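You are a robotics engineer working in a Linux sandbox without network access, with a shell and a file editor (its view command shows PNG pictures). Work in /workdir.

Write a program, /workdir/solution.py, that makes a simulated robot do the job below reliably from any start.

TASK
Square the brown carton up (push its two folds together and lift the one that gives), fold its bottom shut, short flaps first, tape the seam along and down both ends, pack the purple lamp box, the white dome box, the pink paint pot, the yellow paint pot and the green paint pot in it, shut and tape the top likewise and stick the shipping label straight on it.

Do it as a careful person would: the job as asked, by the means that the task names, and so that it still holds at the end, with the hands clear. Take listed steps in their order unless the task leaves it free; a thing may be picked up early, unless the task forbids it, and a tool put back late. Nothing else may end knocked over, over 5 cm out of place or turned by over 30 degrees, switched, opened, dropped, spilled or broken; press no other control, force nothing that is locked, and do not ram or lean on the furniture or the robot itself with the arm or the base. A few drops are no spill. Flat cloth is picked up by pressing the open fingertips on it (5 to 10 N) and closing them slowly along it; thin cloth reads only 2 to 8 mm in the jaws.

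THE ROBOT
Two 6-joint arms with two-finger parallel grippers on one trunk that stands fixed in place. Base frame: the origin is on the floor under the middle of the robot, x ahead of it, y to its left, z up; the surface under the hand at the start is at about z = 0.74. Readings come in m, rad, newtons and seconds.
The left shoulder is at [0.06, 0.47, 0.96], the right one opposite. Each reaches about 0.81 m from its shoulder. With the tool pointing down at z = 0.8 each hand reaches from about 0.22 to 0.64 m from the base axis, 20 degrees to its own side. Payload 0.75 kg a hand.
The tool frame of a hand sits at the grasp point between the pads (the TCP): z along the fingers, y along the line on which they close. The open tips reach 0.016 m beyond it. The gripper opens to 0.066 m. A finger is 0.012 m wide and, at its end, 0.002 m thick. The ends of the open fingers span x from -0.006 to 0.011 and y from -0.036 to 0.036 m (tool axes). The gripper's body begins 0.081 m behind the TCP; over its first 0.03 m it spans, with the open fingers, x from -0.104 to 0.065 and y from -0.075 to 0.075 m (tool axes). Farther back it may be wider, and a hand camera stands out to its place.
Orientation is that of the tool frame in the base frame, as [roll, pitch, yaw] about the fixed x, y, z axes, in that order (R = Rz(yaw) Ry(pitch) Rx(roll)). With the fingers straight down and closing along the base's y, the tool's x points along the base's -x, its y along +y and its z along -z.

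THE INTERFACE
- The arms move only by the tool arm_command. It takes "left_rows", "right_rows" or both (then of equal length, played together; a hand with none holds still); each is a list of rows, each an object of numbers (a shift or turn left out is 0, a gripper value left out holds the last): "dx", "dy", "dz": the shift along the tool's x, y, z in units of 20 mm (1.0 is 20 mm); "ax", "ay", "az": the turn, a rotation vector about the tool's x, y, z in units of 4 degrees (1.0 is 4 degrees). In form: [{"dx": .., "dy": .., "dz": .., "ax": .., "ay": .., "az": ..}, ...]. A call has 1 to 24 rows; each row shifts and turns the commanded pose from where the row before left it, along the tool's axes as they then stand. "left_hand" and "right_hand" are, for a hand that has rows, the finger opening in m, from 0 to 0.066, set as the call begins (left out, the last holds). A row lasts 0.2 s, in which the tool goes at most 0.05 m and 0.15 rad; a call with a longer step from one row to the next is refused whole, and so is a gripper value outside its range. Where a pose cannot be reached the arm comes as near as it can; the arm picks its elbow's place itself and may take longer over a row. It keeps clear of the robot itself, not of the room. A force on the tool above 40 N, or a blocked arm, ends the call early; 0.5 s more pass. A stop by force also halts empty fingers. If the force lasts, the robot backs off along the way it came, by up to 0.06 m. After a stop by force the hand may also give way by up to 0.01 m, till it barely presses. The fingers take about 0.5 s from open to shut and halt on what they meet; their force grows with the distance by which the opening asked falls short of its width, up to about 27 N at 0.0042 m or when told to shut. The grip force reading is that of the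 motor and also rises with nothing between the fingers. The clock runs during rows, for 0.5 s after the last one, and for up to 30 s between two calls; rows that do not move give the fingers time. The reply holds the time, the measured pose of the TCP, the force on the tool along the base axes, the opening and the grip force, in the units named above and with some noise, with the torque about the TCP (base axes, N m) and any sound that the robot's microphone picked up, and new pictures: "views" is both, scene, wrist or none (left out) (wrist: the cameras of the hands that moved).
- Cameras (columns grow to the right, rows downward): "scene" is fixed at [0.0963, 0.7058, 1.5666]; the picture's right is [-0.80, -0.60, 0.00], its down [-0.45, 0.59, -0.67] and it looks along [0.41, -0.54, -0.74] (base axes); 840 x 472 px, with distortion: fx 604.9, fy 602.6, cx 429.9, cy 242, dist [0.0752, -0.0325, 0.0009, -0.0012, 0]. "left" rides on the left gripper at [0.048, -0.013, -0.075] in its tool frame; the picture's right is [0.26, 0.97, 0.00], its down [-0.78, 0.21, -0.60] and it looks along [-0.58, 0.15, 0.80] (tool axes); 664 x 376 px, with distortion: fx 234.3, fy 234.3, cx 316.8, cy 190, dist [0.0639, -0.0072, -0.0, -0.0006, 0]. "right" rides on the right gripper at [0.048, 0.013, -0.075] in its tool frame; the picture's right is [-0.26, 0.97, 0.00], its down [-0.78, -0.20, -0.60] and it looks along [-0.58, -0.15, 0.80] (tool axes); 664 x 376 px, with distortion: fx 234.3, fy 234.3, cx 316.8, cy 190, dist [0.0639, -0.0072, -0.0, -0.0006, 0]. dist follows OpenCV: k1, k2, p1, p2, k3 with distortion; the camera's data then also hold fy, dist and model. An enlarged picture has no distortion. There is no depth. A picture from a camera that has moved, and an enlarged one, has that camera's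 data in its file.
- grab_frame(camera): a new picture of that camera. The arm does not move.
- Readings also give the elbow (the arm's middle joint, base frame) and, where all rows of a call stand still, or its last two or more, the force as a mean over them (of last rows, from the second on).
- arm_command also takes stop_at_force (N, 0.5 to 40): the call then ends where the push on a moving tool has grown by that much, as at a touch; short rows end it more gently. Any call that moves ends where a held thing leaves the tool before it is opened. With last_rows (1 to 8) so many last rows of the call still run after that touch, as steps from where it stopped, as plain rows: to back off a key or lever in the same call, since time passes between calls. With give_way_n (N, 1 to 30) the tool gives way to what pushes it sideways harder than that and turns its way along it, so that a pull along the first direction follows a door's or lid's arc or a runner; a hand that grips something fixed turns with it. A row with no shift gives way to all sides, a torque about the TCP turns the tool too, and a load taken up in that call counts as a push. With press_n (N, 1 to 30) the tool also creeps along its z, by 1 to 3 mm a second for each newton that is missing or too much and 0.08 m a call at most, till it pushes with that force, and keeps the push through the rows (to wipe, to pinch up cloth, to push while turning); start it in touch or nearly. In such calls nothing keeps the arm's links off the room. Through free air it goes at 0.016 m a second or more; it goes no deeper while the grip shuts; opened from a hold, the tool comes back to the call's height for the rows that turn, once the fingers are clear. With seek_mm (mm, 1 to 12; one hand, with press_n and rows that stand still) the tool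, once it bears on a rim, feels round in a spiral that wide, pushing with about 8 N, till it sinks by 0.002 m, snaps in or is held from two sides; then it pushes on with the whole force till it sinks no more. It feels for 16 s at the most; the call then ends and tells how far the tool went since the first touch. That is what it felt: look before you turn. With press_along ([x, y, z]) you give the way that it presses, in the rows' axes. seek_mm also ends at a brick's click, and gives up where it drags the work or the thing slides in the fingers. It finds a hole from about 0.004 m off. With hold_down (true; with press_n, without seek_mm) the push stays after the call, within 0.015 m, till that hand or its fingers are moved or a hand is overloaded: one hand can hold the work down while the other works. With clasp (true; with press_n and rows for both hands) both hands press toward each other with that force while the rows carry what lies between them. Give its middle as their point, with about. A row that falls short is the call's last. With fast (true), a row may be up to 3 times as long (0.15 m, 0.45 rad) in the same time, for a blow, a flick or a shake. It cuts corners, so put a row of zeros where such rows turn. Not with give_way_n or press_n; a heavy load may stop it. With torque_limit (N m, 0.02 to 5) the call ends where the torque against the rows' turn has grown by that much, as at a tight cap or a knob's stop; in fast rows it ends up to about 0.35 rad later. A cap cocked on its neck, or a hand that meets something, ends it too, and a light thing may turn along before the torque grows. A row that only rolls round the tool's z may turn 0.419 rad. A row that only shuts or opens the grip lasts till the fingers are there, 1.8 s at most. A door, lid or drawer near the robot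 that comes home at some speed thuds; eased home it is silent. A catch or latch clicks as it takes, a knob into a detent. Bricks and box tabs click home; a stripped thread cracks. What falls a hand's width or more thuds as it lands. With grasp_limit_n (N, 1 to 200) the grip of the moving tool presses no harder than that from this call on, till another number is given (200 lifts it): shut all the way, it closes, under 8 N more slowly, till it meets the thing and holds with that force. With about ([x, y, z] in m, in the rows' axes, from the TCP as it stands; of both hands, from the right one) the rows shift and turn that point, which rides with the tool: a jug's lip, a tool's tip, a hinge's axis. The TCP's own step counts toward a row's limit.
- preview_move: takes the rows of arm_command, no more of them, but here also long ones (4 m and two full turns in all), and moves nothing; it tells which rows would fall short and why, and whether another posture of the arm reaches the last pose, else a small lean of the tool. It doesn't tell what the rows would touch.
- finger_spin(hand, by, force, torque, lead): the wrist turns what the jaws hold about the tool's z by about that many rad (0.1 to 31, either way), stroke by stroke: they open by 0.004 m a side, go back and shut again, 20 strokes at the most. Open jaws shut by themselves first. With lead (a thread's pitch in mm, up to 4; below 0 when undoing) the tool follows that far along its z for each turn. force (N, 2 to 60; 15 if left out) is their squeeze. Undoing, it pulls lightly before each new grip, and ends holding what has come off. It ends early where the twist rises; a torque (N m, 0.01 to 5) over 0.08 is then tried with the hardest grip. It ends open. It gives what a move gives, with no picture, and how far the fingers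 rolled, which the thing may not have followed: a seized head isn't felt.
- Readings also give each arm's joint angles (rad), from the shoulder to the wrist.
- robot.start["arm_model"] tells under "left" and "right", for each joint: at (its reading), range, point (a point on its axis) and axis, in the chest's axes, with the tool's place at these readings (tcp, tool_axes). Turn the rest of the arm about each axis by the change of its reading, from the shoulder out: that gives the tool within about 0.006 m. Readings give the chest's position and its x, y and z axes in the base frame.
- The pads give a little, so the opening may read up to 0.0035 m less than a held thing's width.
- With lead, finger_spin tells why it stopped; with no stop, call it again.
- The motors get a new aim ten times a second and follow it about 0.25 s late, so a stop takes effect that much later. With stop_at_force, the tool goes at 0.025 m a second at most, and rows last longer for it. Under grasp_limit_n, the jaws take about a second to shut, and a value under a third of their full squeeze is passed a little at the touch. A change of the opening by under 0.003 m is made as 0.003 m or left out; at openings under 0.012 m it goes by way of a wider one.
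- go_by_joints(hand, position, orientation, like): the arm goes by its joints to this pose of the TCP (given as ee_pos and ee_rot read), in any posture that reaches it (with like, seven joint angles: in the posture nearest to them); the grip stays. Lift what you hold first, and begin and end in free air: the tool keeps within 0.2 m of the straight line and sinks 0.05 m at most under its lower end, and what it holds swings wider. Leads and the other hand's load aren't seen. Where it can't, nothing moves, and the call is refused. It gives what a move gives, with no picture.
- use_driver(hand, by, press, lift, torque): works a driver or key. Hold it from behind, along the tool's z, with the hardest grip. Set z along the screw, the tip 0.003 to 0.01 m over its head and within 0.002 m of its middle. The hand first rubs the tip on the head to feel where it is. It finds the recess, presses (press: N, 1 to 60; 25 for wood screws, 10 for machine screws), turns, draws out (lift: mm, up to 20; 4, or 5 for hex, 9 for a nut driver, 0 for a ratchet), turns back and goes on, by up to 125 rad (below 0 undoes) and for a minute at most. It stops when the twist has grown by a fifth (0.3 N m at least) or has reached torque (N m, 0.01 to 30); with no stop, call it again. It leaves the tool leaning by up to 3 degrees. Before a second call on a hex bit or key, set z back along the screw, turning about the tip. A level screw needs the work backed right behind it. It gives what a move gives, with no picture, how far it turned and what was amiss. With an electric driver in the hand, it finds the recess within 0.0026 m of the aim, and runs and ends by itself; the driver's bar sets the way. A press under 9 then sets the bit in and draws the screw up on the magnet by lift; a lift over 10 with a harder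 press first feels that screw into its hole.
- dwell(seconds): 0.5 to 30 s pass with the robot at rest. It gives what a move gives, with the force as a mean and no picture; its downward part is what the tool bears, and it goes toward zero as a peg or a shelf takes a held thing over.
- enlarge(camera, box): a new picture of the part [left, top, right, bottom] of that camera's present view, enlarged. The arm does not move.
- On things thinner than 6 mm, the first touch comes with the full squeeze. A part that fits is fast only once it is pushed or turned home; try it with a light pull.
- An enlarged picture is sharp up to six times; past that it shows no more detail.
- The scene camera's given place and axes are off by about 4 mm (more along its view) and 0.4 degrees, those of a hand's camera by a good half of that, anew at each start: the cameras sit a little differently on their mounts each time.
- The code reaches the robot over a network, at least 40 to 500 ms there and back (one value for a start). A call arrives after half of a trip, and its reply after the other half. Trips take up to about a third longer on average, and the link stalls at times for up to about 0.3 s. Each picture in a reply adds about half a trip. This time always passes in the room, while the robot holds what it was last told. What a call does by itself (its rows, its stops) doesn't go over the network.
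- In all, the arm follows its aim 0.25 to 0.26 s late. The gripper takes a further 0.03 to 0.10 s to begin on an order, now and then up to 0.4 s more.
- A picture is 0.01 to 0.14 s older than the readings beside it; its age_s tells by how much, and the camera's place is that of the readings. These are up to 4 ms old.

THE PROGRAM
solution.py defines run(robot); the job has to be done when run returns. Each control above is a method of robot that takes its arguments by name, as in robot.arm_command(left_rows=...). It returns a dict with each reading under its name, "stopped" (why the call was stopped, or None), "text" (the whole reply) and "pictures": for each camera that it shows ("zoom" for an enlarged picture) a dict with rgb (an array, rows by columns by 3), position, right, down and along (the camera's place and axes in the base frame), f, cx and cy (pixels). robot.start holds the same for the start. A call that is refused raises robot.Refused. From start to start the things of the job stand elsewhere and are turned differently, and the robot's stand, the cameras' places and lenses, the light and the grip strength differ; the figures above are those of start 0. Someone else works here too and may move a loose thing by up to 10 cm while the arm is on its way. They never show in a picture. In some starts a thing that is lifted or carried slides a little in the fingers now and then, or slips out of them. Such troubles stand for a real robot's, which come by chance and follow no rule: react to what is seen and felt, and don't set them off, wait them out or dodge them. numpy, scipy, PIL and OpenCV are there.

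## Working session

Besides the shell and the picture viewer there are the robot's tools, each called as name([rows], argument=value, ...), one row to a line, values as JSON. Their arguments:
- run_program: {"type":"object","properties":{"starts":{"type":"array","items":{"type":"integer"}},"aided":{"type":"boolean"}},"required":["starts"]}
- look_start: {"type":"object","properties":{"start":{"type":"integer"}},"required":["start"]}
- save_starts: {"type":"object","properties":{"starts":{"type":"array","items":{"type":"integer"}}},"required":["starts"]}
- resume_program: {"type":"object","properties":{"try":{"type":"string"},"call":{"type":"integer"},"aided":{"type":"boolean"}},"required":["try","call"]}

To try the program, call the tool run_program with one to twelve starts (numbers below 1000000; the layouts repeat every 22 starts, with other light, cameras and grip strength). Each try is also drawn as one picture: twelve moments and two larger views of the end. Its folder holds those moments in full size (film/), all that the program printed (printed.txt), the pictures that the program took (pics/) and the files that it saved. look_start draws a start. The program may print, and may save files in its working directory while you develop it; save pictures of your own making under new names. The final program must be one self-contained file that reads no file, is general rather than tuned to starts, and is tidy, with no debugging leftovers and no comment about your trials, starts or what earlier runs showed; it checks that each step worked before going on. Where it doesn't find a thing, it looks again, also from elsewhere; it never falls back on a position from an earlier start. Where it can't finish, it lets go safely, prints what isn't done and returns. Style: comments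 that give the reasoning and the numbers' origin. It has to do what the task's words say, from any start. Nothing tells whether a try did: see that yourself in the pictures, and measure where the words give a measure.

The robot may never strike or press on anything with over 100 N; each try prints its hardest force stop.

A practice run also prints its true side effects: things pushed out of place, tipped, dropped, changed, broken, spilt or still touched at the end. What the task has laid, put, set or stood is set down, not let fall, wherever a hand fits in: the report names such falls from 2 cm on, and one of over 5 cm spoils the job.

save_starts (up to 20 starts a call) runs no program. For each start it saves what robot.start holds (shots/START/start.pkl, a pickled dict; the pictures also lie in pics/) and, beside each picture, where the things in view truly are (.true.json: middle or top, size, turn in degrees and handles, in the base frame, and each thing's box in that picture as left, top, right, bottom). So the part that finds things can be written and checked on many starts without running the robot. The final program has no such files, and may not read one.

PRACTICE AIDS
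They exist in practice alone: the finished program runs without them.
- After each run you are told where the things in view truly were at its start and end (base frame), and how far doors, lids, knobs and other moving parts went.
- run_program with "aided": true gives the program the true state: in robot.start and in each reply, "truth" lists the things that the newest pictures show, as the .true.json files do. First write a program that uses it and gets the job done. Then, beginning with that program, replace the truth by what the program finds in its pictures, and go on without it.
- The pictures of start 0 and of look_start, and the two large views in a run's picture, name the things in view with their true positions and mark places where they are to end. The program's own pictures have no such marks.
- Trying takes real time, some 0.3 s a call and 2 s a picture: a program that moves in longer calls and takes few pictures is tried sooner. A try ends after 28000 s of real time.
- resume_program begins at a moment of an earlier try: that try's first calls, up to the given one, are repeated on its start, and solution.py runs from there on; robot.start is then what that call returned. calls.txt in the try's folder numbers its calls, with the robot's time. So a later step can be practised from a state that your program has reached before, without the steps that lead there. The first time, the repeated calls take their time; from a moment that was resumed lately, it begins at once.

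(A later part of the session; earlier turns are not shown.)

```bash
cd /workdir && cat src/j_turn.py src/k_flaps.py src/l_tape.py
```

```text
# ------------------------------------------------------- turning the carton

class Turning(Squaring):

    def station(self, end):
        """The carton as it stands to be worked on, that end up: slantwise, which keeps both wrists off their stops."""
        y, yaw = (-0.03, 132) if end < 0 else (0.0, 140)
        return upright_carton(max(0.39, self.edge + 0.1), y, np.radians(yaw), end)

    def press_on(self, hand, face, places, opening, force, clear_of, height, carton, loose=False):
        """Press a hand on the best of these places of a level face; if open, it straddles the face's x axis."""
        arm = self.arms[hand]
        lean, roll = grid(np.arange(-50, 51, 10), [0, 180])
        R = face.R @ (turn(Y, lean) @ DOWN @ turn(Z, roll) if opening else leanings(40, 10, 30))
        place, which = grid(np.arange(len(places)), np.arange(len(R)))
        poses = touching(face(np.array(places)[place]), -Z, R[which], opening)
        to_carton = self.gaps(hand, carton.slabs(), opening, tips=3)
        to_rest = self.gaps(hand, self.obstacles(hand, ["carton"], other_arm=False) + clear_of, opening)
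        i, (above, on), cost = best_track(arm, stack([poses.shifted(Z * height), poses]),
                                          lambda q, k: crowding(to_rest(q)) + crowding(to_carton(q), 0, 0.004),
                                          4 * (1 + poses.R[:, 2, 2]) + 0.2 * place)
        log("hold", cost, places[place[i]], face.R.T @ poses.R[i][:, 2], on)
        self.go(hand, above, opening)
        if loose:
            self.confirm_carton()
        self.move(**{hand: forward(hand, on)}, speed=0.05)
        self.move(**{hand: arm.pressing(on, -Z * force)}, speed=0.03, hold=1)
        self.carton = carton
        log("pressed", hand, np.round((self.at(hand).p - forward(hand, on).p) * 1000, 1))
        if abs(self.at(hand).p[2] - forward(hand, on).p[2]) > 0.015:
            raise Trouble(f"the {hand} hand did not come to rest on the carton")

    def hold_down(self, hand, places, opening, force, clear_of, height, loose=True):
        """Hold the upper flaps shut."""
        shut = self.carton.folded({(wall, self.carton.end_up): 90 for wall in WALLS})
        self.press_on(hand, self.carton.deck, places, opening, force, clear_of, height, shut, loose)

    def let_go(self, hand):
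        """Lift a hand straight off what it presses on."""
        self.move(**{hand: self.at(hand).shifted(Z * 0.03)}, speed=0.05)

    @staticmethod
    def turning_way(carton, goal, haste, count=13):
        """Poses of the carton's middle as it is turned over its long axis and swung to the goal."""
        a, b = carton.middle, goal.middle
        swing = np.degrees(np.arctan2(np.cross(a.R[:, 0], b.R[:, 0])[2], a.R[:, 0] @ b.R[:, 0]))
        pitch = np.degrees(rotvec(a.R.T @ turn(Z, -swing) @ b.R)[0])
        corners = a.inv()(np.concatenate([slab.corners() for slab in carton.slabs()]))
        # An open tube shears shut if its long axis dips by a few degrees; the other way it stays square.
        raised = 8 if carton.flaps["front", -1] < 45 else 0
        way = []
        for t in np.linspace(0, 1, count):
            R = turn(Z, swing * t ** haste) @ a.R @ turn(X, pitch * t)
            R = turn(np.cross(R[:, 0], Z), raised * np.sin(np.pi * t)) @ R
            p = a.p + (b.p - a.p) * t
            way.append(Pose((p[0], p[1], TABLE + 0.02 - (corners @ R[2]).min()), R))
        return [a] + way + [b]

    def plan_turn(self, hand, carton, flap, grips, price, goal, opening, pushed=()):
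        """The cost and a hand's track, by the best of these grips on a flap, to turn the carton to the goal."""
        back, held = Pose(-Z * 0.048), carton.middle.inv() * carton.flap(*flap)[0] * grips
        room = self.obstacles(hand, ["carton"], other_arm=False)
        on_way = self.gaps(hand, room, opening)
        before, after = (self.gaps(hand, room + [s for s in c.slabs() if s.name not in (flap, *pushed)], opening)
                         for c in (carton, goal))
        found = [(np.inf, None)]
        for haste in (1, 0.5, 2):
            way = self.turning_way(carton, goal, haste)
            sweep = Shape.of(*[placed(pose * carton.middle.inv(), carton.slabs()) for pose in way])
            gap = sweep.gaps(Shape.of(room[1:])).min()
            steps = [way[0] * held * back] + [pose * held for pose in way] + [goal.middle * held * back]
            gaps = [before] * 2 + [on_way] * (len(steps) - 4) + [after] * 2
            try:
                i, track, cost = best_track(self.arms[hand], stack(steps), lambda q, k: crowding(gaps[k](q)), price + crowding(gap))
                found.append((cost, track))
                log("  turn", hand, flap, round(cost, 2), haste, grips[i].p, grips[i].R[:, 2])
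            except Trouble:
                pass
        return min(found, key=lambda f: f[0])

    def turn_carton(self, hand, track, goal):
        """Carry the pinched carton along a track and set it down."""
        arm, poses = self.arms[hand], [forward(hand, q) for q in track]
        self.note("pinched")
        arm.weight = (1.5, poses[1].inv()(self.carton.middle.p))
        self.move(**{hand: poses[2:-2]}, speed=0.1, spin=25)
        self.note("turned")
        log("pinch", self.opening(hand))
        arm.weight = (0.0, TIP)
        self.move(**{hand: poses[-2].shifted(-0.001 * Z)}, speed=0.04)
        self.note("down")
        self.carton = goal

    def plan_stand(self, carton, end):
        """The best way to pinch the lying carton's upper flap and stand it at the station, that end up."""
        wall, goal = max(LONG_WALLS, key=lambda name: carton.wall(name)[0].p[2]), self.station(end)
        along, slant, roll = grid([-0.03, -0.015, 0, 0.015, 0.03], np.arange(-60, 61, 10), [0, 180])
        grips = tip_at(np.outer(along, X) + Z * (FLAP - 0.028), turn(Y, slant) @ DOWN @ turn(Z, roll))
        price = 20 * np.abs(along) + (slant / 60) ** 2
        return min([(*self.plan_turn(hand, carton, (wall, end), grips, price, goal, 0.04), hand, goal) for hand in HANDS],
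                   key=lambda f: f[0])

    def stand_up(self, end):
        if self.carton.stands and self.carton.end_up == end:
            return
        cost, track, hand, goal = self.plan_stand(self.carton, end)
        log("stand", hand, cost)
        if track is None:
            raise Trouble("there is no room to stand the carton up")
        self.go(hand, track[0], 0.04)
        self.confirm_carton()
        self.move(**{hand: forward(hand, track[1])}, speed=0.08)
        self.grip(hand, 0.0)
        self.turn_carton(hand, track, goal)
        self.grip(hand, 0.04)
        self.move(**{hand: forward(hand, track[-1])}, speed=0.1)

    def plan_lay(self):
        """The best way to pinch a long flap of the upturned carton by its side edge and lay the carton on its side."""
        carton, found = self.carton, []
        depth, radius, slant, roll = grid([0.018, 0.024], [0.04, 0.048, 0.056], np.arange(15, 36, 4), [0, 180])
        for hand in HANDS:
            beside = max(SHORT_WALLS, key=lambda name: -SENSE[hand] * carton.wall(name)[0].p[1])
            for wall in LONG_WALLS:
                flap, half = carton.folded({(wall, 1): 0}).flap(wall, 1)
                side = np.sign(flap.inv()(carton.wall(beside)[0].p)[0])
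                grips = tip_at(np.c_[side * (half - depth), 0 * depth, radius], turn(Y, -side * (90 - slant)) @ turn(Z, roll))
                lying = axes_zy(flap.R[:, 1] * [-1, -1, 0], -Z) @ flap.R.T @ carton.pose.R
                for x, swing in zip(*grid(carton.middle.p[0] + vec(0.03, 0.08), [-40, -20, 0, 20, 40])):
                    middle = Pose((x, -0.01, TABLE + WIDE / 2 + BOARD), turn(Z, swing) @ lying)
                    goal = Carton(middle * carton.middle.inv() * carton.pose, carton.opened, carton.flaps)
                    cost, track = self.plan_turn(hand, carton, (wall, 1), grips, 3 - 40 * depth - 30 * radius, goal, 0.026, [(beside, 1)])
                    if track is not None:
                        found.append((cost + self.plan_stand(goal, 1)[0], track, hand, goal))
                        log("lay", hand, wall, x, swing, round(cost, 2), round(found[-1][0], 2))
        if not found:
            raise Trouble("there is no room to lay the carton down")
        return min(found, key=lambda f: f[0])

    def lay_down(self):
        if not self.carton.stands:
            return
        cost, track, hand, goal = self.plan_lay()
        log("lay down", hand, cost)
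        other = OTHER[hand]
        self.go(hand, track[0], 0.026)
        self.hold_down(other, [(x, 0, 0) for x in (0, -0.03, 0.03)], 0.0, 20, self.sweep(hand, track[:2], 0.026), 0.04)
        self.move(**{hand: forward(hand, track[1])}, speed=0.04)
        self.note("in")
        self.grip(hand, 0.0)
        self.let_go(other)
        self.park(other)
        self.turn_carton(hand, track, goal)
        # The short flap wedges the inner finger, which would drag the carton along as it draws out.
        wall = max((goal.wall(name)[0] for name in LONG_WALLS), key=lambda frame: frame.p[2])
        face = wall * Pose(-Y * BOARD / 2, turn(X, 90))
        self.press_on(other, face, [(x, 0, 0) for x in (0, -0.04, 0.04)], 0.0, 12, self.sweep(hand, track[-2:], 0.026), 0.04, goal)
        self.grip(hand, 0.012)
        self.move(**{hand: forward(hand, track[-1])}, speed=0.06)
        self.let_go(other)


# ---------------------------------------------------------------- the flaps

class Folding(Turning):

    def flap_track(self, hand, wall, opposite, angles, radius):
        """Joint angles with which the shut fingers push a flap through these angles."""
        end, sense, stages = self.carton.end_up, np.sign(angles[-1] - angles[0]), []
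        inward = self.carton.wall(wall)[0].R[:, 1]
        other_half = Slab(Pose(self.carton.deck.p + inward * 0.2 + Z * 0.1, axes_zy(Z, inward)), (0.15, 0.2, 0.25))
        room, to_other = self.obstacles(hand, ["carton"], other_arm=False), self.gaps(hand, [other_half], 0)
        entry = [(angles[0], 0.03, 0.015)] if sense > 0 else [(angles[0], 0.018, 0.05), (angles[0], 0.018, 0)]
        for angle, off, up in entry + [(angle, 0, 0) for angle in angles]:
            carton = self.carton.folded({(wall, end): angle, (opposite, end): angle})
            frame, _ = carton.flap(wall, end)
            # Where the tips cannot get at the flap's face, the fingers' flank may push its edge.
            flank = angle < -10 if sense > 0 else angle > -40
            push, R = sense * frame.R[:, 1], carton.deck.R @ leanings()
            R = R[R[..., 2] @ push > (-0.3 if flank else 0.35)]
            own = [slab for slab in carton.slabs() if slab.name in ((wall, end), (wall, 0))]
            to_own = self.gaps(hand, own, 0, tips=2)
            to_rest = self.gaps(hand, room + [slab for slab in carton.slabs() if slab.name not in ((wall, end), (wall, 0))], 0)
            least = (0.004 if up else -0.002) if off else -0.016 if flank else -0.0025
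            stages.append((touching(frame((0, -sense * (BOARD / 2 + off), radius + up)), push, R), 0.5 * (1 - R[..., 2] @ push),
                           lambda q, a=to_own, b=to_rest, least=least:
                           crowding(a(q), least, max(least, -0.003) + 0.006) / 4 + crowding(b(q), 0.003)
                           + crowding(to_other(q), 0.008, 0.016)))
        track, cost = best_chain(self.arms[hand], stages)
        log("flap", hand, wall, round(cost, 2), [np.round(self.carton.deck.R.T @ forward(hand, q).R[:, 2], 1).tolist() for q in track])
        return track

    def push_flaps(self, walls, angles, radius, rest, force):
        """Fold two facing flaps together, so that their pushes cancel, and let their creases set."""
        end, sense = self.carton.end_up, np.sign(angles[-1] - angles[0])
        walls = dict(zip(HANDS, sorted(walls, key=lambda name: -self.carton.wall(name)[0].p[1])))
        tracks = {hand: self.flap_track(hand, walls[hand], walls[OTHER[hand]], angles, radius) for hand in HANDS}
        for hand in HANDS:
            self.go(hand, tracks[hand][0], 0.0)
        self.confirm_carton()
        poses = {hand: [forward(hand, q) for q in track] for hand, track in tracks.items()}
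        self.move(poses["left"][1:], poses["right"][1:], speed=0.06, spin=25)
        # The creases hold the soft arms back, so these lean on harder till the tips are there.
        pushes = {hand: sense * self.carton.folded({(wall, end): angles[-1]}).flap(wall, end)[0].R[:, 1] for hand, wall in walls.items()}
        forces = dict.fromkeys(HANDS, 0.0)
        for _ in range(4):
            lags = {hand: (poses[hand][-1](TIP) - self.at(hand)(TIP)) @ pushes[hand] for hand in HANDS}
            log("lags", np.round([lag * 1000 for lag in lags.values()], 1), np.round(list(forces.values()), 1))
            if max(lags.values()) < 0.002 or max(forces.values()) >= force:
                break
            forces = {hand: np.clip(forces[hand] + lags[hand] * 1000, 0, force) for hand in HANDS}
            self.move(*(self.arms[hand].pressing(tracks[hand][-1], forces[hand] * pushes[hand]) for hand in HANDS), speed=0.03, hold=1)
        self.note("pushed")
        self.call("dwell", seconds=15)
        # The hands go back the same way until the flaps have left them, and then up.
        back = [i - len(angles) for i, angle in enumerate(angles) if sense * (angle - rest) > -30][::-1][1:]
        self.move(*([poses[hand][i] for i in back] + [poses[hand][back[-1]].shifted(Z * 0.04)] for hand in HANDS), speed=0.06, spin=25)
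        self.carton = self.carton.folded({(wall, end): rest for wall in walls.values()})
        if max(lags.values()) > 0.015:
            raise Trouble("a flap does not give")

    def long_flaps(self):
        return [self.carton.flaps[wall, self.carton.end_up] for wall in LONG_WALLS]

    def splay(self):
        """Bend the long flaps outward, since a hand does not fit between them."""
        if max(self.long_flaps()) > -30:
            self.push_flaps(LONG_WALLS, (0, -20, -40, -60, -78), 0.062, -44, 0)

    def fold_short_flaps(self):
        self.push_flaps(SHORT_WALLS, (-5, 20, 45, 70, 90, 110, 125, 140, 150), 0.05, 90, 14)

    def fold_long_flaps(self):
        splayed = min(self.long_flaps())
        self.push_flaps(LONG_WALLS, (*np.arange(splayed - 5, -14, 15), -5, 20, 45, 70, 97), 0.06, 53, 0)


# ------------------------------------------------------------------- taping

class Taping(Folding):

    def gun_on_deck(self, x, z, pitch):
        """The gun's pose with its roller's axis at x, z of the deck and its nose `pitch` degrees up."""
        R = turn(Y, pitch) @ np.c_[-X, Z, Y]
        return self.carton.deck * Pose(np.stack(np.broadcast_arrays(x, 0 * x, z), -1) - R @ ROLLER, R)

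    def gun_track(self, stops, q):
        """Joint angles that lead the roller from stop to stop, and the push at each."""
        stops, track = np.array(stops, float), []
        fine = np.concatenate([stops[:1]] + [
            np.linspace(a, b, int(np.max(np.abs(b - a)[:3] / (0.012, 0.012, 5))) + 2)[1:] for a, b in zip(stops, stops[1:])])
        for x, z, pitch in fine[:, :3]:
            q = self.right.solve(self.gun_on_deck(x, z, pitch) * self.gun_held.inv(), q)
            track.append(q)
        return np.array(track), fine[:, 3:] @ self.carton.deck.R.T[[0, 2]]

    def gun_sweep(self, stops, q):
        return self.sweep("right", self.gun_track(stops, q)[0][::-3], 0.022, placed(self.gun_held, GUN))

    def roll(self, stops, speed=0.03):
        """Lead the roller on through stops. Tells where it then is on the deck, and whether tape ran off."""
        track, pushes = self.gun_track([self.stop] + stops, self.right.q)
        self.heard, self.stop = "", stops[-1]
        self.move(right=[self.right.pressing(q, push, self.gun_held(ROLLER)) for q, push in zip(track, pushes)][1:],
                  speed=speed, spin=15, hold=1)
        roll(self, np.round(self.stop, 3))
        return (self.carton.deck.inv() * self.at("right") * self.gun_held)(ROLLER), "rip" in self.heard

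    def take_gun(self):
        arm, gun = self.right, self.things["gun"]
        held = GUN_GRIP
        skew = np.arange(-18, 19, 3)
        grips = gun * (Pose(vec(-0.034, -0.017, 0), turn(Z, skew)) * Pose(vec(0.034, 0.017, 0)) * held)
        gaps = self.gaps("right", self.obstacles("right", ["gun"])[1:], 0.05)
        i, (above, on, _), cost = best_track(arm, stack([grips * Pose(-Z * 0.08), grips, grips.shifted(Z * 0.06)]),
                                             lambda q, k: crowding(gaps(q)), (skew / 12) ** 2, near=arm.q - [0, 0, 0, 0, 0, 2])
        log("gun", skew[i], cost, on)
        self.go("right", above, 0.05)
        take = self.see_thing("gun", "right") * grips[i]
        self.move(right=take, speed=0.08)
        self.grip("right", 0.0)
        self.held("right", "gun", "gripped")
        self.holds("right", "gun", 0.023)
        self.things.pop("gun")
        self.gun_home, self.gun_held, self.gun_posture = take * held.inv(), held.inv(), on
        arm.load, arm.weight = placed(self.gun_held, GUN), (4.3, self.gun_held((0.015, -0.003, -0.002)))
        self.move(right=take.shifted(Z * 0.06), speed=0.05)

    def put_gun_back(self):
        arm, grip = self.right, self.gun_home * self.gun_held.inv()
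        on = arm.solve(grip, self.gun_posture)
        self.go("right", arm.solve(grip.shifted(Z * 0.07), on), speed=0.12, spin=25)
        self.move(right=grip.shifted(Z * 0.012), speed=0.06)
        self.settle("right")
        arm.load, arm.weight = [], (0.0, TIP)
        self.move(right=grip, speed=0.03)
        self.grip("right", 0.05)
        self.move(right=grip * Pose(-Z * 0.07), speed=0.08)
        self.things["gun"] = self.gun_home

    def tape(self):
        """Lay one strip from down the far end, along the seam, to down the near end, and cut it."""
        start, middle = (-0.158, -0.026, -157, 0, 0), (-0.03, 0.012, -90, 0, 0)
        first = [start, (-0.136, -0.007, -157, 0, 0), (-0.124, 0.02, -130, 0, 0), (-0.105, 0.012, -105, 0, 0), middle]
        second = [middle, (0.03, 0.012, -78, 0, 0), (0.11, 0.012, -60, 0, 0), (0.13, 0.005, -45, 0, 0),
                  (0.136, -0.01, -27, 0, 0), (0.136, -0.044, -27, 0, 0), (0.15, -0.044, -60, 0, 0)]
        q = min(postures("right", self.gun_on_deck(np.array(start[0]), *start[1:3]) * GUN_GRIP), key=lambda q: abs(q[3]))
        self.hold_down("left", [(x, 0, 0) for x in (0.05, 0.065, 0.08, 0.095)], OPEN, 18, self.gun_sweep(first, q), 0.075)
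        self.note("hold")
        self.take_gun()
        self.go("right", self.gun_track([start], q)[0][0], speed=0.12, spin=25)
        self.settle("right")
        self.stop = start
        self.save("pre")
        for k, force in enumerate((5, 7, 9, 11)):
            roller, ran = self.roll([(-0.136, -0.026 + 0.003 * k + dz, -157, force, 0) for dz in (0, 0.004)])
            if ran:
                break
        x = np.clip(roller[0], -0.142, -0.13)
        self.roll([(x, -0.007, -157, force, 0), (x, 0.008, -145, 5, 0)])
        self.roll([(x + 0.012, 0.021, -128, 0, 0), (x + 0.028, 0.019, -108, 0, 0)])
        z = np.clip(self.roll([(x + 0.034, 0.012, -98, 0, -7)])[0][2], 0.006, 0.018)
        self.roll([(-0.06, z, -90, 0, -7), (-0.03, z, -90, 0, -7)], 0.04)
        self.let_go("left")
        self.hold_down("left", [(x, y, 0) for x in (0.02, 0.05, 0.08) for y in (-0.052, -0.064)], 0.0, 16,
                       self.gun_sweep(second, self.right.q), 0.03, loose=False)
        self.note("hold2")
        self.save("hop")
        self.roll([(0.03, z, -78, 0, -7), (0.07, z, -72, 0, -7), (0.112, z, -64, 0, -7)], 0.04)
        self.roll([(0.125, z, -52, 0, 0), (0.143, 0.006, -38, 0, 0), (0.144, -0.010, -28, 0, 0)])
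        x = np.clip(self.roll([(0.136, -0.010, -27, -6, 0)])[0][0], 0.13, 0.142)
        self.roll([(x, -0.044, -27, -6, 0)])
        for pitch in (36, 44, 52, 58, 64):
            a = np.radians(pitch)
            self.roll([(x + max(0, 0.025 * np.sin(a) - 0.011 * np.cos(a) - 0.012), -0.044, -pitch, -3.5, 0)])
            if "snap" in self.heard:
                break
        self.roll([(x + 0.035, -0.035, -pitch, 0, 0)])
        self.move(right=self.right.aim.shifted(Z * 0.07), speed=0.08)
        self.let_go("left")
        self.park("left")
        self.put_gun_back()
```

```bash
cd /workdir && cat src/m_label.py src/p_job.py dev/dv.py solution.py dev/s.sh dev/l.sh
```

```text
# ---------------------------------------------------------------- the label

class Labelling(Taping):

    def plan_label(self):
        """The left hand's grip on the label's free end, and its tracks to take the label and to lay it."""
        label, deck, found = self.things["label"], self.carton.deck, []
        on_feeder = self.gaps("left", self.obstacles("left", ["label"], other_arm=False), 0.03, tips=2)
        on_carton = self.gaps("left", self.obstacles("left", ["label"], other_arm=False), 0.002, tips=3)
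        for tilt, skew, roll in zip(*grid([25, 32, 40], [-30, -15, 0, 15, 30], [0, 180])):
            R = turn(Z, skew) @ turn(X, -tilt) @ axes_zy(Y, Z) @ turn(Z, roll)
            grip = tip_at(vec(0, -0.057 + 0.017, 0), R)
            take = (label * grip)[None]
            x, y = grid([0.0, 0.02], [-0.043, 0.043])
            lay = deck * Pose(np.c_[x, y, 0 * x + 0.009], turn(Z, 90)) * grip
            try:
                _, pick, one = best_track(self.left, stack([take.shifted(-0.04 * label.R[:, 1]), take, take.shifted(Z * 0.06)]),
                                          lambda q, k: crowding(on_feeder(q), 0.001, 0.01))
                i, put, two = best_track(self.left, stack([lay.shifted(Z * 0.1), lay]), lambda q, k: crowding(on_carton(q), 0.0, 0.004), near=pick[0])
                found.append((one + two + (skew / 20) ** 2 + (tilt - 25) / 10, grip, pick, put, lay[i]))
                log("  label", tilt, skew, roll, round(one, 2), round(two, 2), x[i], y[i])
            except Trouble:
                pass
        if not found:
            raise Trouble("the label cannot be reached")
        return min(found, key=lambda f: f[0])[1:]

    def label(self):
        grip, pick, put, lay = self.plan_label()
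        deck, goal = self.carton.deck, lay * grip.inv()
        self.go("left", pick[0], 0.03)
        shift = self.see_thing("label", "left")
        ready, take = (shift * forward("left", q) for q in pick[:2])
        for pose in (ready, take):
            self.move(left=pose, speed=0.05)
            self.settle("left")
        self.grip("left", 0.0)
        self.held("left", "label", "gripped")
        inward = self.things.pop("label").R[:, 1]
        self.move(left=take.shifted(0.02 * Z - 0.01 * inward), speed=0.03)
        self.move(left=take.shifted(0.09 * Z - 0.03 * inward), speed=0.05)
        self.held("left", "label", "lifted")
        self.left.load = [block((-38, 38), (-40, 57), (-60, 0), grip.inv())]
        self.go("left", put[0])
        self.left.load = []
        self.look("left")
        self.held("left", "label", "over")
        self.save("over")
        # It hangs down by about 45 degrees: its far end touches first, and the rest is swung down about that end.
        arc = [lay.shifted(deck.R @ vec(0.097 * (np.cos(a) - 1), 0, 0.097 * np.sin(a) - 0.009 * a)) for a in np.radians([55, 46, 35, 25, 15, 7, 0])]
        self.move(left=arc[0], speed=0.06)
        self.settle("left")
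        self.move(left=arc[1:], speed=0.04)
        self.held("left", "label", "laid")
        x, y, _ = deck.inv()(goal.p)
        self.press_on("right", deck, [(x - 0.035, y, 0)], 0.0, 8, self.sweep("left", self.left.q, 0.02), 0.03, self.carton)
        self.grip("left", 0.012)
        self.move(left=lay.shifted(deck.R @ vec(0.04, 0, 0.004)), speed=0.03)
        self.move(left=lay.shifted(deck.R @ vec(0.06, 0, 0.055)), speed=0.06)
        self.park("left")
        for along in (0, 0.038):
            self.let_go("right")
            self.press_on("right", deck, [(x + along, y, 0)], 0.0, 8, [], 0.025, self.carton)
        self.let_go("right")
        self.park("right")
        self.held("left", "label", "stuck")
        expected = deck * Pose((x, y, 0.001), turn(Z, 90))
        seen = find_thing("label", [self.look("scene", Slab(deck, (0.14, 0.11, 0.01)).corners())], expected)
        log("label", seen and (np.round(deck.inv()(seen.p) * 1000), seen.gap(expected)))


# ------------------------------------------------------------------ the job

class Job(Labelling):

    def withdraw(self):
        """Let go of everything safely and bring the hands clear."""
        for hand in HANDS:
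            arm = self.arms[hand]
            if np.abs(arm.q - self.rests[hand]).max() < 0.2 or arm.load:
                continue
            here, arm.weight = self.at(hand), (0.0, TIP)
            self.grip(hand, min(self.opening(hand) + 0.012, OPEN))
            outward = [unit(Z * up - here.R[:, 2] * (1 - up)) for up in (0, 0.3, 0.6, 1)]
            gaps = self.gaps(hand, self.obstacles(hand), arm.width)
            try:
                track = best_track(arm, stack([here.shifted(np.array(outward) * way) for way in (0.02, 0.06)]),
                                   lambda q, k: 4 - 100 * gaps(q), near=50 * arm.q)[1]
                self.move(**{hand: forward(hand, track[-1])}, speed=0.06)
            except Trouble:
                pass
        if self.right.load:
            self.move(right=self.at("right").shifted(Z * 0.05), speed=0.05)
            self.park("left")
            self.put_gun_back()

    def attempt(self, step, *arguments):
        """Do a step from a fresh look at the table; if it goes wrong, let go and begin it again."""
        for tries_left in (2, 1, 0):
            try:
                self.look_round()
                self.save(f"{step.__name__}{''.join(map(str, arguments))}_{self.carton.end_up * self.carton.stands}_{2 - tries_left}")
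                if step != self.square:
                    self.clear(WORK_SPACE)
                return step(*arguments)
            except Trouble as trouble:
                print(f"Trouble: {trouble}.")
                self.trouble(trouble)
                self.withdraw()
                if not tries_left:
                    raise

    def steps(self):
        shutting = [(self.fold_short_flaps,), (self.fold_long_flaps,), (self.tape,)]
        return [(self.square,), (self.stand_up, -1), *shutting, (self.lay_down,), (self.stand_up, 1), (self.splay,),
                *[(self.pack, name) for name in ITEMS], *shutting, (self.label,)]
# development helpers: loads the source parts into one namespace
import glob, os, pickle, builtins, time, json
for _f in sorted(glob.glob('/workdir/src/*.py')): exec(compile(open(_f).read(),_f,'exec'))
np.set_printoptions(precision=4,suppress=True,linewidth=200)
def log(*a):
    with open('log.txt','a') as f: builtins.print(*a,file=f)
SHORT={'brown carton':'C'}
class DevRig(Job):
    T={}
    def __init__(s,robot,state=None):
        s.T={}; s.n=0; s.track=[]
        for t in robot.start.get('truth') or []: s.T[t['name']]=t
        if state:
            st=pickle.load(open(state,'rb')); s.blank(); s.__dict__.update(st); s.robot=robot; SHOULDER.update(st.get('shoulder',{}))
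            for a in s.arms.values():
                for k,v in Arm(a.hand).__dict__.items(): a.__dict__.setdefault(k,v)
            if 'edge' not in st: s.bound_table(); s.set_bias()
        else: Job.__init__(s,robot)
    def set_bias(s):
        if 'brown carton' in s.T: s.bias=(s.carton.slabs()[0].pose.p-s.T['brown carton']['centre'])*[1,1,0]
    def call(s,name,**a):
        r=Rig.call(s,name,**a); s.n+=1
        for t in r.get('truth') or []: t['n']=s.n; s.T[t['name']]=t
        if 'left_ee_pos' in r:
            with open('rec.pkl','ab') as f: pickle.dump([(h,None,s.read_joints(h),s.arms[h].q-s.arms[h].offset,s.arms[h].drive,s.arms[h].weight,r[h+'_force'],r[h+'_wrist_torque'],s.n) for h in HANDS if s.arms[h].sent is not None],f)
            extra=[l for l in r['text'].split('\n') if not l.startswith(('left_','right_','clock','chest','left joints','right joints'))]
            if extra or r['stopped']: log('   call',s.n,r['stopped'],extra)
        return r
    def save(s,name):
        d={k:v for k,v in s.__dict__.items() if k not in('robot','views','track')}; d['shoulder']=dict(SHOULDER); d['reply']={k:v for k,v in s.reply.items() if k!='pictures'}
        pickle.dump(d,open(f'c{s.n}.pkl','wb')); log('SAVED',name,'after call',s.n)
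    def rep(s,tag='',hands=HANDS):
        o=f"[{tag}] n={s.n} t={s.reply['clock']}"
        for h in hands:
            p=s.at(h); a=s.arms[h].aim
            o+=f"\n   {h[0]} p={np.round(p.p,3)} e={np.round((p.p-a.p)*1000).astype(int)} a={np.round(np.degrees(rotvec(p.R@a.R.T)),1)} F={np.round(s.reply[h+'_force']).astype(int)} w={s.reply[h+'_width']} eq={np.round(np.degrees(s.joints(h)-s.arms[h].q),1)} q={np.round(s.joints(h),2)}"
        log(o)
    def car(s,tag=''):
        o=f'   CARTON {tag} n={s.n}:'
        t=s.T.get('brown carton')
        if t: o+=f"{'' if t.get('n')==s.n else ' (old)'} c={t['centre']} yaw={t['yaw']} tilt={t['tilt']}"
        for n,t in sorted(s.T.items(),key=lambda kv:kv[0].split()[-2:][::-1]+[kv[0]]):
            if 'now' in t and t.get('n')==s.n:
                w=n.split()[2:]; o+=f" {w[0][0].upper()}{w[1][0]}={t['now']:.0f}"
        log(o)
    def true_carton(s):
        t=s.T['brown carton']; P={k[13:]:v for k,v in s.T.items() if k.startswith('brown carton ') and 'pivot' in v}
        fresh={k:v for k,v in P.items() if v.get('n')==t.get('n')}
        x=rot_z(np.radians(t['yaw']+180))[:,0]
        z=[-np.array(v['axis']) if False else np.array(v['axis']) for k,v in fresh.items() if k.endswith('wall')]
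        return t,fresh
def loadview(path):
    c=json.load(open(path.replace('.png','.json'))); c['rgb']=cv2.imread(path)[:,:,::-1].copy(); return c
def show(ims,cols=2,scale=1.0,out='/workdir/v/m1.png'):
    h=max(i.shape[0] for i in ims); w=max(i.shape[1] for i in ims); rows=(len(ims)+cols-1)//cols
    M=np.zeros((h*rows,w*cols,3),np.uint8)
    for k,i in enumerate(ims): M[k//cols*h:k//cols*h+i.shape[0],k%cols*w:k%cols*w+i.shape[1]]=i
    cv2.imwrite(out,cv2.resize(M,None,fx=scale,fy=scale,interpolation=cv2.INTER_AREA)[:,:,::-1])
def dots(im,uv,col=(0,255,0),r=1):
    for p in uv:
        if np.all(np.abs(p)<3000): cv2.circle(im,(int(round(p[0]*4)),int(round(p[1]*4))),int(r*4),col,-1,cv2.LINE_AA,2)
    return im
def tipped(p,R,tip=(0.004,0,0.016)): return Pose(np.array(p,float)-R@np.array(tip,float),R)
def snap(g,c=(0.47,0.03,0.83),r=(0.2,0.27,0.12)): return g.look('scene',Slab(Pose(c),r).corners())
def gunlog(g,tag=''):
    t=g.T['red tape gun']; p=g.at('right').inv()
    c=p(t['centre']); h=p(t['handles'][0])
    log(f"   GUN {tag} n={g.n}/{t['n']} c={t['centre']} yaw={t['yaw']} tilt={t['tilt']} in tool: c={np.round(c*1000)} h={np.round(h*1000)} w={g.opening('right')} ff={g.reply['right_finger_force']} F={np.round(g.reply['right_force'],1)} T={g.reply['right_wrist_torque']}",[k for k in t if k not in('name','centre','size','yaw','tilt','foot_top_z','handles','n')])
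TIPC=vec(0.0045,0,0.016)
def touch(point,R,push,opening=0.0,depth=0.0):
    "tool pose whose tip's foremost corner touches the plane through point (push = direction into it)"
    push=unit(push); back=0.0055*abs(R[:,0]@push)+(opening/2+0.002)*abs(R[:,1]@push)
    return Pose(np.array(point,float)+push*(depth-back)-R@TIPC,R)
def tcarton(g):
    "centre frame of the tube from the truth: x along long wall, z toward top flaps"
    T={k[13:]:v for k,v in g.T.items() if k.startswith('brown carton ') and v.get('n')==g.n and 'pivot' in v}
    return T
def parts(g):
    for k,v in sorted(tcarton(g).items()): log('      ',k,v['centre'],v['axis'],v['now'])
def reach(hand,*poses):
    for P in poses: builtins.print(hand,np.round(P.p,3),np.round(P.R[:,2],2),[np.round(q,2) for q in postures(hand,P)])
def swing(hand,a,b,point,n=12,arc=0.0):
    "wrist joints go straight from a to b while the tool-fixed point goes straight"
    pa,pb=forward(hand,a)(point),forward(hand,b)(point); out=[]; q=a.copy()
    for t in np.arange(1,n+1)/n:
        q=np.r_[q[:3],(a+(b-a)*t)[3:]]; goal=pa+(pb-pa)*t+Z*arc*np.sin(np.pi*t)
        for _ in range(8):
            P,ax,pt=chain(hand,q); p=P(point); J=np.cross(ax[:3],p-pt[:3]).T
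            q[:3]+=np.clip(np.linalg.solve(J,goal-p),-0.2,0.2)
        out.append(q.copy())
    return out

def settle(g,hand,n=2):
    arm=g.arms[hand]
    for _ in range(n):
        arm.trim=arm.trim+(arm.q-g.joints(hand))*0.9; g.play({hand:[arm.q]*2})
def drawshape(im,view,shape,k=0,col=(0,255,0)):
    E=[(a,b) for a in range(8) for b in range(a) if bin(a^b).count('1')==1]
    for p,R,h in zip(shape.p[k],shape.R[k],shape.half):
        c=Slab(Pose(p,R),h).corners()
        for a,b in E:
            uv=view.project(np.linspace(c[a],c[b],6))
            if np.abs(uv).max()<999: cv2.polylines(im,[np.round(uv*4).astype(np.int32)],False,col,1,cv2.LINE_AA,2)
    return im
NAMES={'lamp':'purple lamp box','dome':'white dome box','pink':'pink paint pot','yellow':'yellow paint pot','green':'green paint pot','feeder':'label feeder','label':'shipping label'}
def things_from_truth(g):
    for k,n in list(NAMES.items())+[('gun',n) for n in g.T if 'tape gun' in n]:
        if n in g.T and k!='feeder': t=g.T[n]; g.things[k]=Pose(t['centre'],turn(Z,t['yaw']))
def carton_from_truth(g):
    "fits the carton's frame to the true places of its parts; flaps that are not listed keep their angle"
    n=max(v.get('n',0) for k,v in g.T.items() if k.startswith('brown carton'))
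    P={k[13:]:v for k,v in g.T.items() if k.startswith('brown carton ') and 'pivot' in v and v.get('n',0)==n}
    C=Carton(Pose(),g.carton.opened,g.carton.flaps)
    for k,v in P.items():
        w=k.split()
        if w[1]=='wall': C.opened=v['now'] if w[0]!='back' else 180-v['now']
        else: C.flaps[w[0],1 if w[1]=='top' else -1]=v['now']
    S={s.name:s for s in C.slabs()}; a=[]; b=[]
    for k,v in P.items():
        w=k.split(); e={'wall':0,'top':1,'bottom':-1}[w[1]]
        a.append(S[w[0],e].pose.p); b.append(v['centre'])
        if e: a.append(C.flap(w[0],e)[0].p); b.append(v['pivot'])
    if g.T['brown carton'].get('n',0)==n: a.append(S['front',0].pose.p); b.append(g.T['brown carton']['centre'])
    a,b=np.array(a),np.array(b); R=Rotation.align_vectors(b-b.mean(0),a-a.mean(0))[0].as_matrix()
    C.pose=Pose(b.mean(0)-R@a.mean(0),R); return C
def _see(g,*a,**k):
    g.carton=carton_from_truth(g); things_from_truth(g); m=g.carton.middle
    log('   truth carton',np.round(m.p,4),'x',np.round(m.R[:,0],3),'z',np.round(m.R[:,2],3),g.carton.opened)
def _saw(g,views,c,misfit,free):
    pickle.dump((views,g.carton,free,c,g.T,g.n,[g.silhouette(v) for v in views]),open(f'see{g.n:03d}.pkl','wb'))
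    o=f'   SAW n={g.n} misfit={misfit:.3f} moved={g.carton.middle.gap(c.middle)[0]*1000:.0f} mid={np.round(c.middle.p,3)} open={c.opened:.1f} '+' '.join(f'{k[0][0]}{k[1]}={c.flaps[k]:.0f}' for k in free)
    try:
        t=carton_from_truth(g); b=getattr(g,'bias',np.zeros(3)); o+=f' | err={np.round((c.middle.p-t.middle.p-b)*1000,1)} {np.round(np.degrees(rotvec(c.pose.R@t.pose.R.T)),1)} true open={t.opened:.0f} '+' '.join(f'{t.flaps[k]:.0f}' for k in free)
    except Exception as e: o+=' no truth'
    log(o)
def _sawt(g,name,seen):
    t=truth_of(g,name) if g.T else None; b=getattr(g,'bias',np.zeros(3))
    log('   SAW',name,g.n,seen and np.round((seen.p-g.things[name].p)*1000,1),'err',seen and t and (np.round((seen.p-t.p-b)*1000,1),round((seen.gap(t)[1]+2)%SYMMETRY[name]-2,1)))
DevRig.saw=_saw; DevRig.saw_thing=_sawt
def _note(g,tag): g.rep(tag); g.car()
DevRig.note=_note
def roll(g,tag):
    G=g.carton.deck.inv()*g.at('right')*g.gun_held
    t=g.T['red tape gun']; c=g.at('right').inv()(t['centre'])
    log(f"  {tag} n={g.n} roller={np.round(G(ROLLER)*1000,1)} pitch={np.degrees(np.arctan2(G.R[2,0],-G.R[0,0])):.0f} t6={g.bears('right')[5]:.2f} F={np.round(g.reply['right_force']@g.carton.deck.R)} gunc={np.round((c-g.gun_held.p)*1000)} w={g.opening('right')} C={g.T['brown carton']['centre']} {g.T['brown carton']['yaw']}")
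def gq(g,x,z,pitch,ang=0,f=0,near=None):
    q=g.right.solve(g.gun_on_deck(np.array(x),z,pitch)*g.gun_held.inv(),near)
    return g.right.pressing(q,-f*(g.carton.deck.R@vec(np.sin(np.radians(ang)),0,np.cos(np.radians(ang)))),g.gun_held(ROLLER))
def rolls(g,stops,speed=0.03,spin=15,hold=1):
    stops=np.array([g.last_stop]+list(stops),float); out=[]; q=g.right.q
    for a,b in zip(stops,stops[1:]):
        n=int(np.max(np.abs(b-a)[:3]/(0.012,0.012,5)))+1
        for x,z,p,fx,fz in np.linspace(a,b,n+1)[1:]:
            q=g.right.solve(g.gun_on_deck(np.array(x),z,p)*g.gun_held.inv(),q)
            out.append(g.right.pressing(q,g.carton.deck.R@vec(fx,0,fz),g.gun_held(ROLLER)))
    g.last_stop=stops[-1]; g.move(right=out,speed=speed,spin=spin,hold=hold); roll(g,np.round(stops[-1],3))
    return (g.carton.deck.inv()*g.at('right')*g.gun_held)(ROLLER)
def gunsweep(g,stops):
    out=[]; q=g.right.q
    for x,z,p in stops:
        q=g.right.solve(g.gun_on_deck(np.array(x),z,p)*g.gun_held.inv(),q); s=Shape.arm('right',q,0.022,g.right.load)
        out+=[Slab(Pose(p,R),h) for p,R,h in zip(s.p[0],s.R[0],s.half)]
    return out

def guarded(f):
    import traceback
    def run(robot):
        try: f(robot)
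        except Exception: log(traceback.format_exc()); builtins.print('EXC',traceback.format_exc().splitlines()[-1])
    return run
def truth_of(g,k):
    t=g.T.get(NAMES.get(k,'red tape gun')); return t and Pose(t['centre'],turn(Z,t['yaw']))

def _sawr(g,name,seen):
    t=truth_of(g,name) if g.T else None; b=getattr(g,'bias',np.zeros(3)); last=g.things[name]
    if not seen or last.gap(seen)[0]>0.006 or (t and np.linalg.norm((t.p-last.p+b)[:2])>0.007):
        log('   ROUND',name,g.n,'moved',seen and np.round((seen.p-last.p)*1000),'true',t and np.round((t.p+b-last.p)*1000))
def _held(g,hand,name,tag):
    t=g.T.get(NAMES.get(name,'red tape gun')); b=getattr(g,'bias',np.zeros(3))
    if t: log(f"   HELD {name} {tag} n={g.n}/{t.get('n')} w={g.opening(hand)} in tool={np.round(g.at(hand).inv()(t['centre']+b)*1000)} tilt={t.get('tilt')} yaw={t['yaw']}"+(f" deck={np.round(g.carton.deck.inv()(t['centre']+b)*1000)}" if tag in('placed','laid','stuck') else ''))
def _trouble(g,e):
    import traceback
    log('TROUBLE',g.n,e,' '.join(f'{f.name}:{f.lineno}' for f in traceback.extract_tb(e.__traceback__)[1:])); g.note('trouble')
    if getattr(g,'halt',False): raise RuntimeError(str(e))
DevRig.saw_round=_sawr; DevRig.held=_held; DevRig.trouble=_trouble
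def work(g,first=0,last=99):
    for k,st in list(enumerate(g.steps()))[first:last]:
        g.k=k; t0=time.process_time(); log(f'=== {k} {st[0].__name__}',*st[1:],'n',g.n,'clock',g.reply['clock']); g.attempt(*st)
    g.look_round(); g.save('end'); log('DONE',g.reply['clock'],'cpu',time.process_time())
import sys; sys.path.insert(0,'/workdir/dev')
from dv import *
@guarded
def run(robot):
    g=DevRig(robot)
    g.survey(); g.set_bias(); log('bias',g.bias,g.edge); work(g)
#!/bin/bash
# one-screen summary of runs: s.sh 070
cd /workdir; for R in runs/$1_*; do echo "## $R $(grep -c . $R/log.txt) $(grep '^===' $R/log.txt | tail -1) $(grep DONE $R/log.txt)"; awk '/^===/{s=$2" "$3} /TROUBLE|Error|ROUND/{print "   ["s"]",$0}' $R/log.txt | sed 's/np.float64//g' | cut -c1-${W:-170} | uniq | head -${N:-8}; done
#!/bin/bash
# compact log of a run (default: newest)
cd /workdir; R=${1:-$(ls -d runs/* | tail -1)}; echo $R $(date +%T)
sed 's/ eq=.*//; s/ a=\[[^]]*\]//; s/np.float64//g; s/array//g' $R/log.txt | grep -v '^  carry\|^  turn\|^  label\|^lay ' | cut -c1-${W:-170}
```

```bash
cd /workdir && W=230 dev/l.sh runs/070_start11 | sed -n '/=== 4/,$p' | head -70; ls runs/070_start11 | head -50; ls runs/070_start11/film | head -30
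```

```text
=== 4 tape n 120 clock 383.2
   SAW n=126 misfit=0.014 moved=3 mid=[ 0.389 -0.019  0.876] open=88.9 f-1=51 b-1=55 | err=[ 0.6  3.8 -0.2] [ 0.   0.  -1.1] true open=88 53 53
   ROUND pink 128 moved [6. 0. 0.] true [ 5. -2.  0.]
SAVED tape_-1_0 after call 128
hold 0.5358983848622452 (0.05, 0, 0) [-0.5   -0.    -0.866] [ 1.0214  0.34    1.5781 -0.1372  0.7116  0.2601]
   SAW n=130 misfit=0.013 moved=0 mid=[ 0.389 -0.019  0.876] open=88.9 f-1=52 b-1=56 | err=[ 0.5  3.9 -0.2] [-0.  -0.  -1.1] true open=88 53 53
pressed left [-0.8 -0.8 -1.4]
[hold] n=132 t=413.3
   l p=[0.352 0.021 0.946] e=[ 2 -6 23] F=[ 1 -2 16] w=0.0655
   r p=[ 0.178 -0.761  1.089] e=[ 0  2 -2] F=[ 2 -2  0] w=0.0
   CARTON  n=132: c=[0.322, -0.078, 0.877] yaw=-47.0 tilt=90 Bb=90 Fb=90 Lb=93 Rb=93 Lt=-0 Bw=92 Lw=88 Rw=88
gun -9 1.2668523884556577 [ 0.2633  0.6042  1.7551 -0.0949  0.5814 -2.8147]
   SAW gun 135 [ 1.6 -0.9  0. ] err (([1.4, 1.2, 0. ]), (0.1))
   HELD gun gripped n=137/137 w=0.022 in tool=[ 41. -18.   5.] tilt=0 yaw=4.0
SAVED pre after call 146
  [  -0.136   -0.022 -157.       5.       0.   ] n=147 roller=[-139.5   -2.8  -19.2] pitch=-156 t6=-0.35 F=[-9. -6. -9.] gunc=[ 3. -0.  4.] w=0.0217 C=[0.323, -0.077, 0.877] -47.0
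  [  -0.136   -0.019 -157.       7.       0.   ] n=148 roller=[-139.    -1.5  -17.8] pitch=-156 t6=-0.45 F=[-11.  -4.  -8.] gunc=[ 4. -1.  4.] w=0.0217 C=[0.323, -0.077, 0.877] -47.0
  [  -0.136   -0.016 -157.       9.       0.   ] n=149 roller=[-137.8   -1.6  -14.5] pitch=-156 t6=-0.50 F=[-12.  -4.  -9.] gunc=[ 3. -2.  4.] w=0.022 C=[0.322, -0.077, 0.877] -47.0
  [  -0.136   -0.013 -157.      11.       0.   ] n=150 roller=[-136.3   -1.3  -10.6] pitch=-156 t6=-0.56 F=[-13.  -5.  -9.] gunc=[ 2. -2.  3.] w=0.022 C=[0.322, -0.077, 0.877] -47.0
  [  -0.136    0.008 -145.       5.       0.   ] n=151 roller=[-128.8   -1.6   19.7] pitch=-146 t6=-0.15 F=[-5. -5. -6.] gunc=[ 3. -3.  4.] w=0.022 C=[0.322, -0.077, 0.877] -47.0
  [  -0.108    0.019 -108.       0.       0.   ] n=153 roller=[-107.     0.1   22.7] pitch=-108 t6=-0.09 F=[-3. -6. -4.] gunc=[ 3. -1.  4.] w=0.0217 C=[0.322, -0.077, 0.877] -47.0
  [ -0.102   0.012 -98.      0.     -7.   ] n=154 roller=[-104.6   -0.3   17.8] pitch=-97 t6=-0.41 F=[-2. -6. -0.] gunc=[ 3. -1.  5.] w=0.0217 C=[0.323, -0.077, 0.876] -47.0
  [ -0.03    0.018 -90.      0.     -7.   ] n=156 roller=[-31.5   1.9  16.6] pitch=-89 t6=-0.27 F=[-0.  5. -2.] gunc=[ 3. -2.  4.] w=0.0217 C=[0.323, -0.077, 0.876] -47.0
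hold 0.966211515352174 (0.02, -0.064, 0) [-0.3265  0.4897 -0.8084] [0.6516 0.5773 1.2439 0.6413 1.136  1.1575]
   call 158 stopped in row 10 (left hand): the held thing left the tool; the commanded pose is now the measured one ['stopped in row 10 (left hand): the held thing left the tool; the commanded pose is now the measured one']
TROUBLE 159 a move was stopped (stopped in row 10 (left hand): the held thing left the tool; the commanded pose is now the measured one) tape:90 hold_down:38 press_on:25 go:95 travel:154 move:181 play:132 after_stop:140
[trouble] n=159 t=486.9
   l p=[0.415 0.094 0.998] e=[-1 -1 -1] F=[-5  5 -1] w=0.0
   r p=[ 0.436 -0.064  1.129] e=[-2  1 12] F=[-1  0 -2] w=0.0217
   CARTON  n=159: c=[0.374, -0.015, 0.876] yaw=-43.0 tilt=90 Bb=74 Fb=54 Lb=93 Rb=93 Bw=92 Lw=88 Rw=88
Traceback (most recent call last):
  File "/workdir/src/p_job.py", line 36, in attempt
    return step(*arguments)
  File "/workdir/src/l_tape.py", line 90, in tape
    self.hold_down("left", [(x, y, 0) for x in (0.02, 0.05, 0.08) for y in (-0.052, -0.064)], 0.0, 16,
    ~~~~~~~~~~~~~~^^^^^^^^^^^^^^^^^^^^^^^^^^^^^^^^^^^^^^^^^^^^^^^^^^^^^^^^^^^^^^^^^^^^^^^^^^^^^^^^^^^^
  File "/workdir/src/j_turn.py", line 38, in hold_down
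    self.press_on(hand, self.carton.deck, places, opening, force, clear_of, height, shut, loose)
    ~~~~~~~~~~~~~^^^^^^^^^^^^^^^^^^^^^^^^^^^^^^^^^^^^^^^^^^^^^^^^^^^^^^^^^^^^^^^^^^^^^^^^^^^^^^^
  File "/workdir/src/j_turn.py", line 25, in press_on
    self.go(hand, above, opening)
    ~~~~~~~^^^^^^^^^^^^^^^^^^^^^^
  File "/workdir/src/g_cell.py", line 95, in go
    self.travel(hand, way, speed=speed, spin=spin, widths={hand: opening})
    ~~~~~~~~~~~^^^^^^^^^^^^^^^^^^^^^^^^^^^^^^^^^^^^^^^^^^^^^^^^^^^^^^^^^^^
  File "/workdir/src/b_rig.py", line 154, in travel
    self.move(**{hand: plain}, **options)
    ~~~~~~~~~^^^^^^^^^^^^^^^^^^^^^^^^^^^^
  File "/workdir/src/b_rig.py", line 181, in move
    return self.play(tracks, widths, **options)
           ~~~~~~~~~^^^^^^^^^^^^^^^^^^^^^^^^^^^
  File "/workdir/src/b_rig.py", line 132, in play
    self.after_stop(tracks, reply)
    ~~~~~~~~~~~~~~~^^^^^^^^^^^^^^^
  File "/workdir/src/b_rig.py", line 140, in after_stop
    raise Trouble(f"a move was stopped ({reply['stopped'] or 'out of reach'})")
dv.Trouble: a move was stopped (stopped in row 10 (left hand): the held thing left the tool; the commanded pose is now the measured one)

During handling of the above exception, another exception occurred:

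Traceback (most recent call last):
  File "/workdir/dev/dv.py", line 168, in run
    try: f(robot)
         ~^^^^^^^
  File "solution.py", line 6, in run
    g.survey(); g.set_bias(); log('bias',g.bias,g.edge); work(g)
                                                         ~~~~^^^
  File "/workdir/dev/dv.py", line 188, in work
c111.pkl
c128.pkl
c146.pkl
c28.pkl
c44.pkl
c52.pkl
c84.pkl
c98.pkl
calls.txt
film
film.png
log.txt
pics
printed.txt
rec.pkl
see026.pkl
see048.pkl
see052.pkl
see057.pkl
see081.pkl
see082.pkl
see087.pkl
see096.pkl
see101.pkl
see109.pkl
see117.pkl
see126.pkl
see130.pkl
solution.py
00_0s.png
01_15s.png
02_45s.png
03_65s.png
04_121s.png
05_143s.png
06_181s.png
07_229s.png
08_289s.png
09_345s.png
10_433s.png
11_501s.png
```

```bash
cd /workdir && grep -h "GUN\|gunc" runs/05[0-9]_start11/log.txt runs/062_start11/log.txt | sed 's/np.float64//g' | cut -c1-210 | awk 'NR%4==1' | head -40
```

```text
  lift n=89 roller=[-480.5   28.2 -107. ] pitch=-1 tau=[-0.61  1.27  3.62  0.41 -0.57 -0.09] gunc=[ 1. -3.  2.] w=0.0217 C=[0.328, -0.081, 0.876] -47.0
  2 n=96 roller=[-136.5   -5.3  -48.4] pitch=-122 tau=[ 0.07  1.1  -5.65  3.86  1.45 -0.45] gunc=[-0.  2.  4.] w=0.0217 C=[0.328, -0.081, 0.876] -47.0
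  6 n=101 roller=[-131.    -4.7   -4.2] pitch=-119 tau=[-2.14  2.78 -7.08  2.65  0.73 -0.71] gunc=[0. 0. 3.] w=0.022 C=[0.328, -0.081, 0.877] -47.0
  touch n=97 roller=[-139.2   -2.4  -63. ] pitch=-152 t6=-0.17 F=[-6. -4. -8.] gunc=[2. 2. 4.] w=0.0217 C=[0.328, -0.081, 0.877] -47.0
  (-0.04, 8) n=101 roller=[-136.5   -2.3  -44.8] pitch=-152 t6=-0.58 F=[-9. -3. -9.] gunc=[2. 0. 4.] w=0.022 C=[0.327, -0.08, 0.877] -47.0
  ((-0.133), (0.003), -138, 10) n=106 roller=[-126.5   -2.5    4.2] pitch=-140 t6=-0.49 F=[-10.  -7.  -7.] gunc=[-0. -1.  3.] w=0.0227 C=[0.326, -0.079, 0.878] -47.0
  (-0.08, 0.012, -104, 10) n=110 roller=[-115.2    3.4  -14.5] pitch=-97 t6=-0.96 F=[-8. -6. -5.] gunc=[-2. -2.  1.] w=0.0227 C=[0.326, -0.079, 0.878] -47.0
  [  -0.138   -0.007 -150.       4.       0.   ] n=98 roller=[-137.4   -1.2   -8.8] pitch=-150 t6=-0.23 F=[-3.  0. -9.] gunc=[2. 1. 4.] w=0.0217 C=[0.327, -0.08, 0.877] -47.0
  [  0.02    0.014 -82.      0.     -4.   ] n=104 roller=[-8.5 -2.4 12.1] pitch=-80 t6=-0.26 F=[-15.  10.  -1.] gunc=[-1. -1. -1.] w=0.0217 C=[0.328, -0.08, 0.877] -47.0
  [  -0.138    0.008 -145.       5.       0.   ] n=93 roller=[-130.7    1.9   11.8] pitch=-147 t6=0.09 F=[-5. -4. -7.] gunc=[3. 1. 5.] w=0.0217 C=[0.327, -0.08, 0.877] -47.0
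  [  0.07    0.015 -72.      0.     -7.   ] n=105 roller=[72.9  0.6 12. ] pitch=-72 t6=0.02 F=[-4.  4. -1.] gunc=[ 0. -1. -0.] w=0.0217 C=[0.326, -0.079, 0.876] -47.0
  [  0.137  -0.03  -20.     -6.      0.   ] n=110 roller=[136.4   2.3 -31.7] pitch=-20 t6=0.45 F=[ 8. -2. -2.] gunc=[ 0. -1. -1.] w=0.0224 C=[0.326, -0.079, 0.876] -47.0
  [  0.138  -0.05  -52.     -3.5     0.   ] n=116 roller=[137.5   2.8 -50.6] pitch=-52 t6=0.32 F=[10. -7. -5.] gunc=[-1. -1. -1.] w=0.0224 C=[0.326, -0.08, 0.876] -47.0
  [  0.177  -0.05  -70.      0.      0.   ] n=120 roller=[179.8   2.6 -52.1] pitch=-70 t6=0.08 F=[-5.  5. -4.] gunc=[ 0.  1. -2.] w=0.0224 C=[0.326, -0.08, 0.876] -47.0
  [  -0.107    0.019 -108.       0.       0.   ] n=305 roller=[-106.8   -1.7   17.8] pitch=-108 t6=-0.05 F=[-2. -7. -5.] gunc=[-3.  2.  3.] w=0.0217 C=[0.441, 0.066, 0.792] -41.0
  [  0.144  -0.01  -28.      0.      0.   ] n=315 roller=[143.8   1.5 -10.1] pitch=-28 t6=-0.24 F=[-3.  4. -3.] gunc=[-4. -3. -1.] w=0.0217 C=[0.441, 0.066, 0.792] -41.0
  [  0.134  -0.044 -44.     -3.5     0.   ] n=319 roller=[128.1   2.7 -45.1] pitch=-43 t6=0.10 F=[ 9. -7. -8.] gunc=[-3. -0. -1.] w=0.0227 C=[0.441, 0.066, 0.792] -41.0
```

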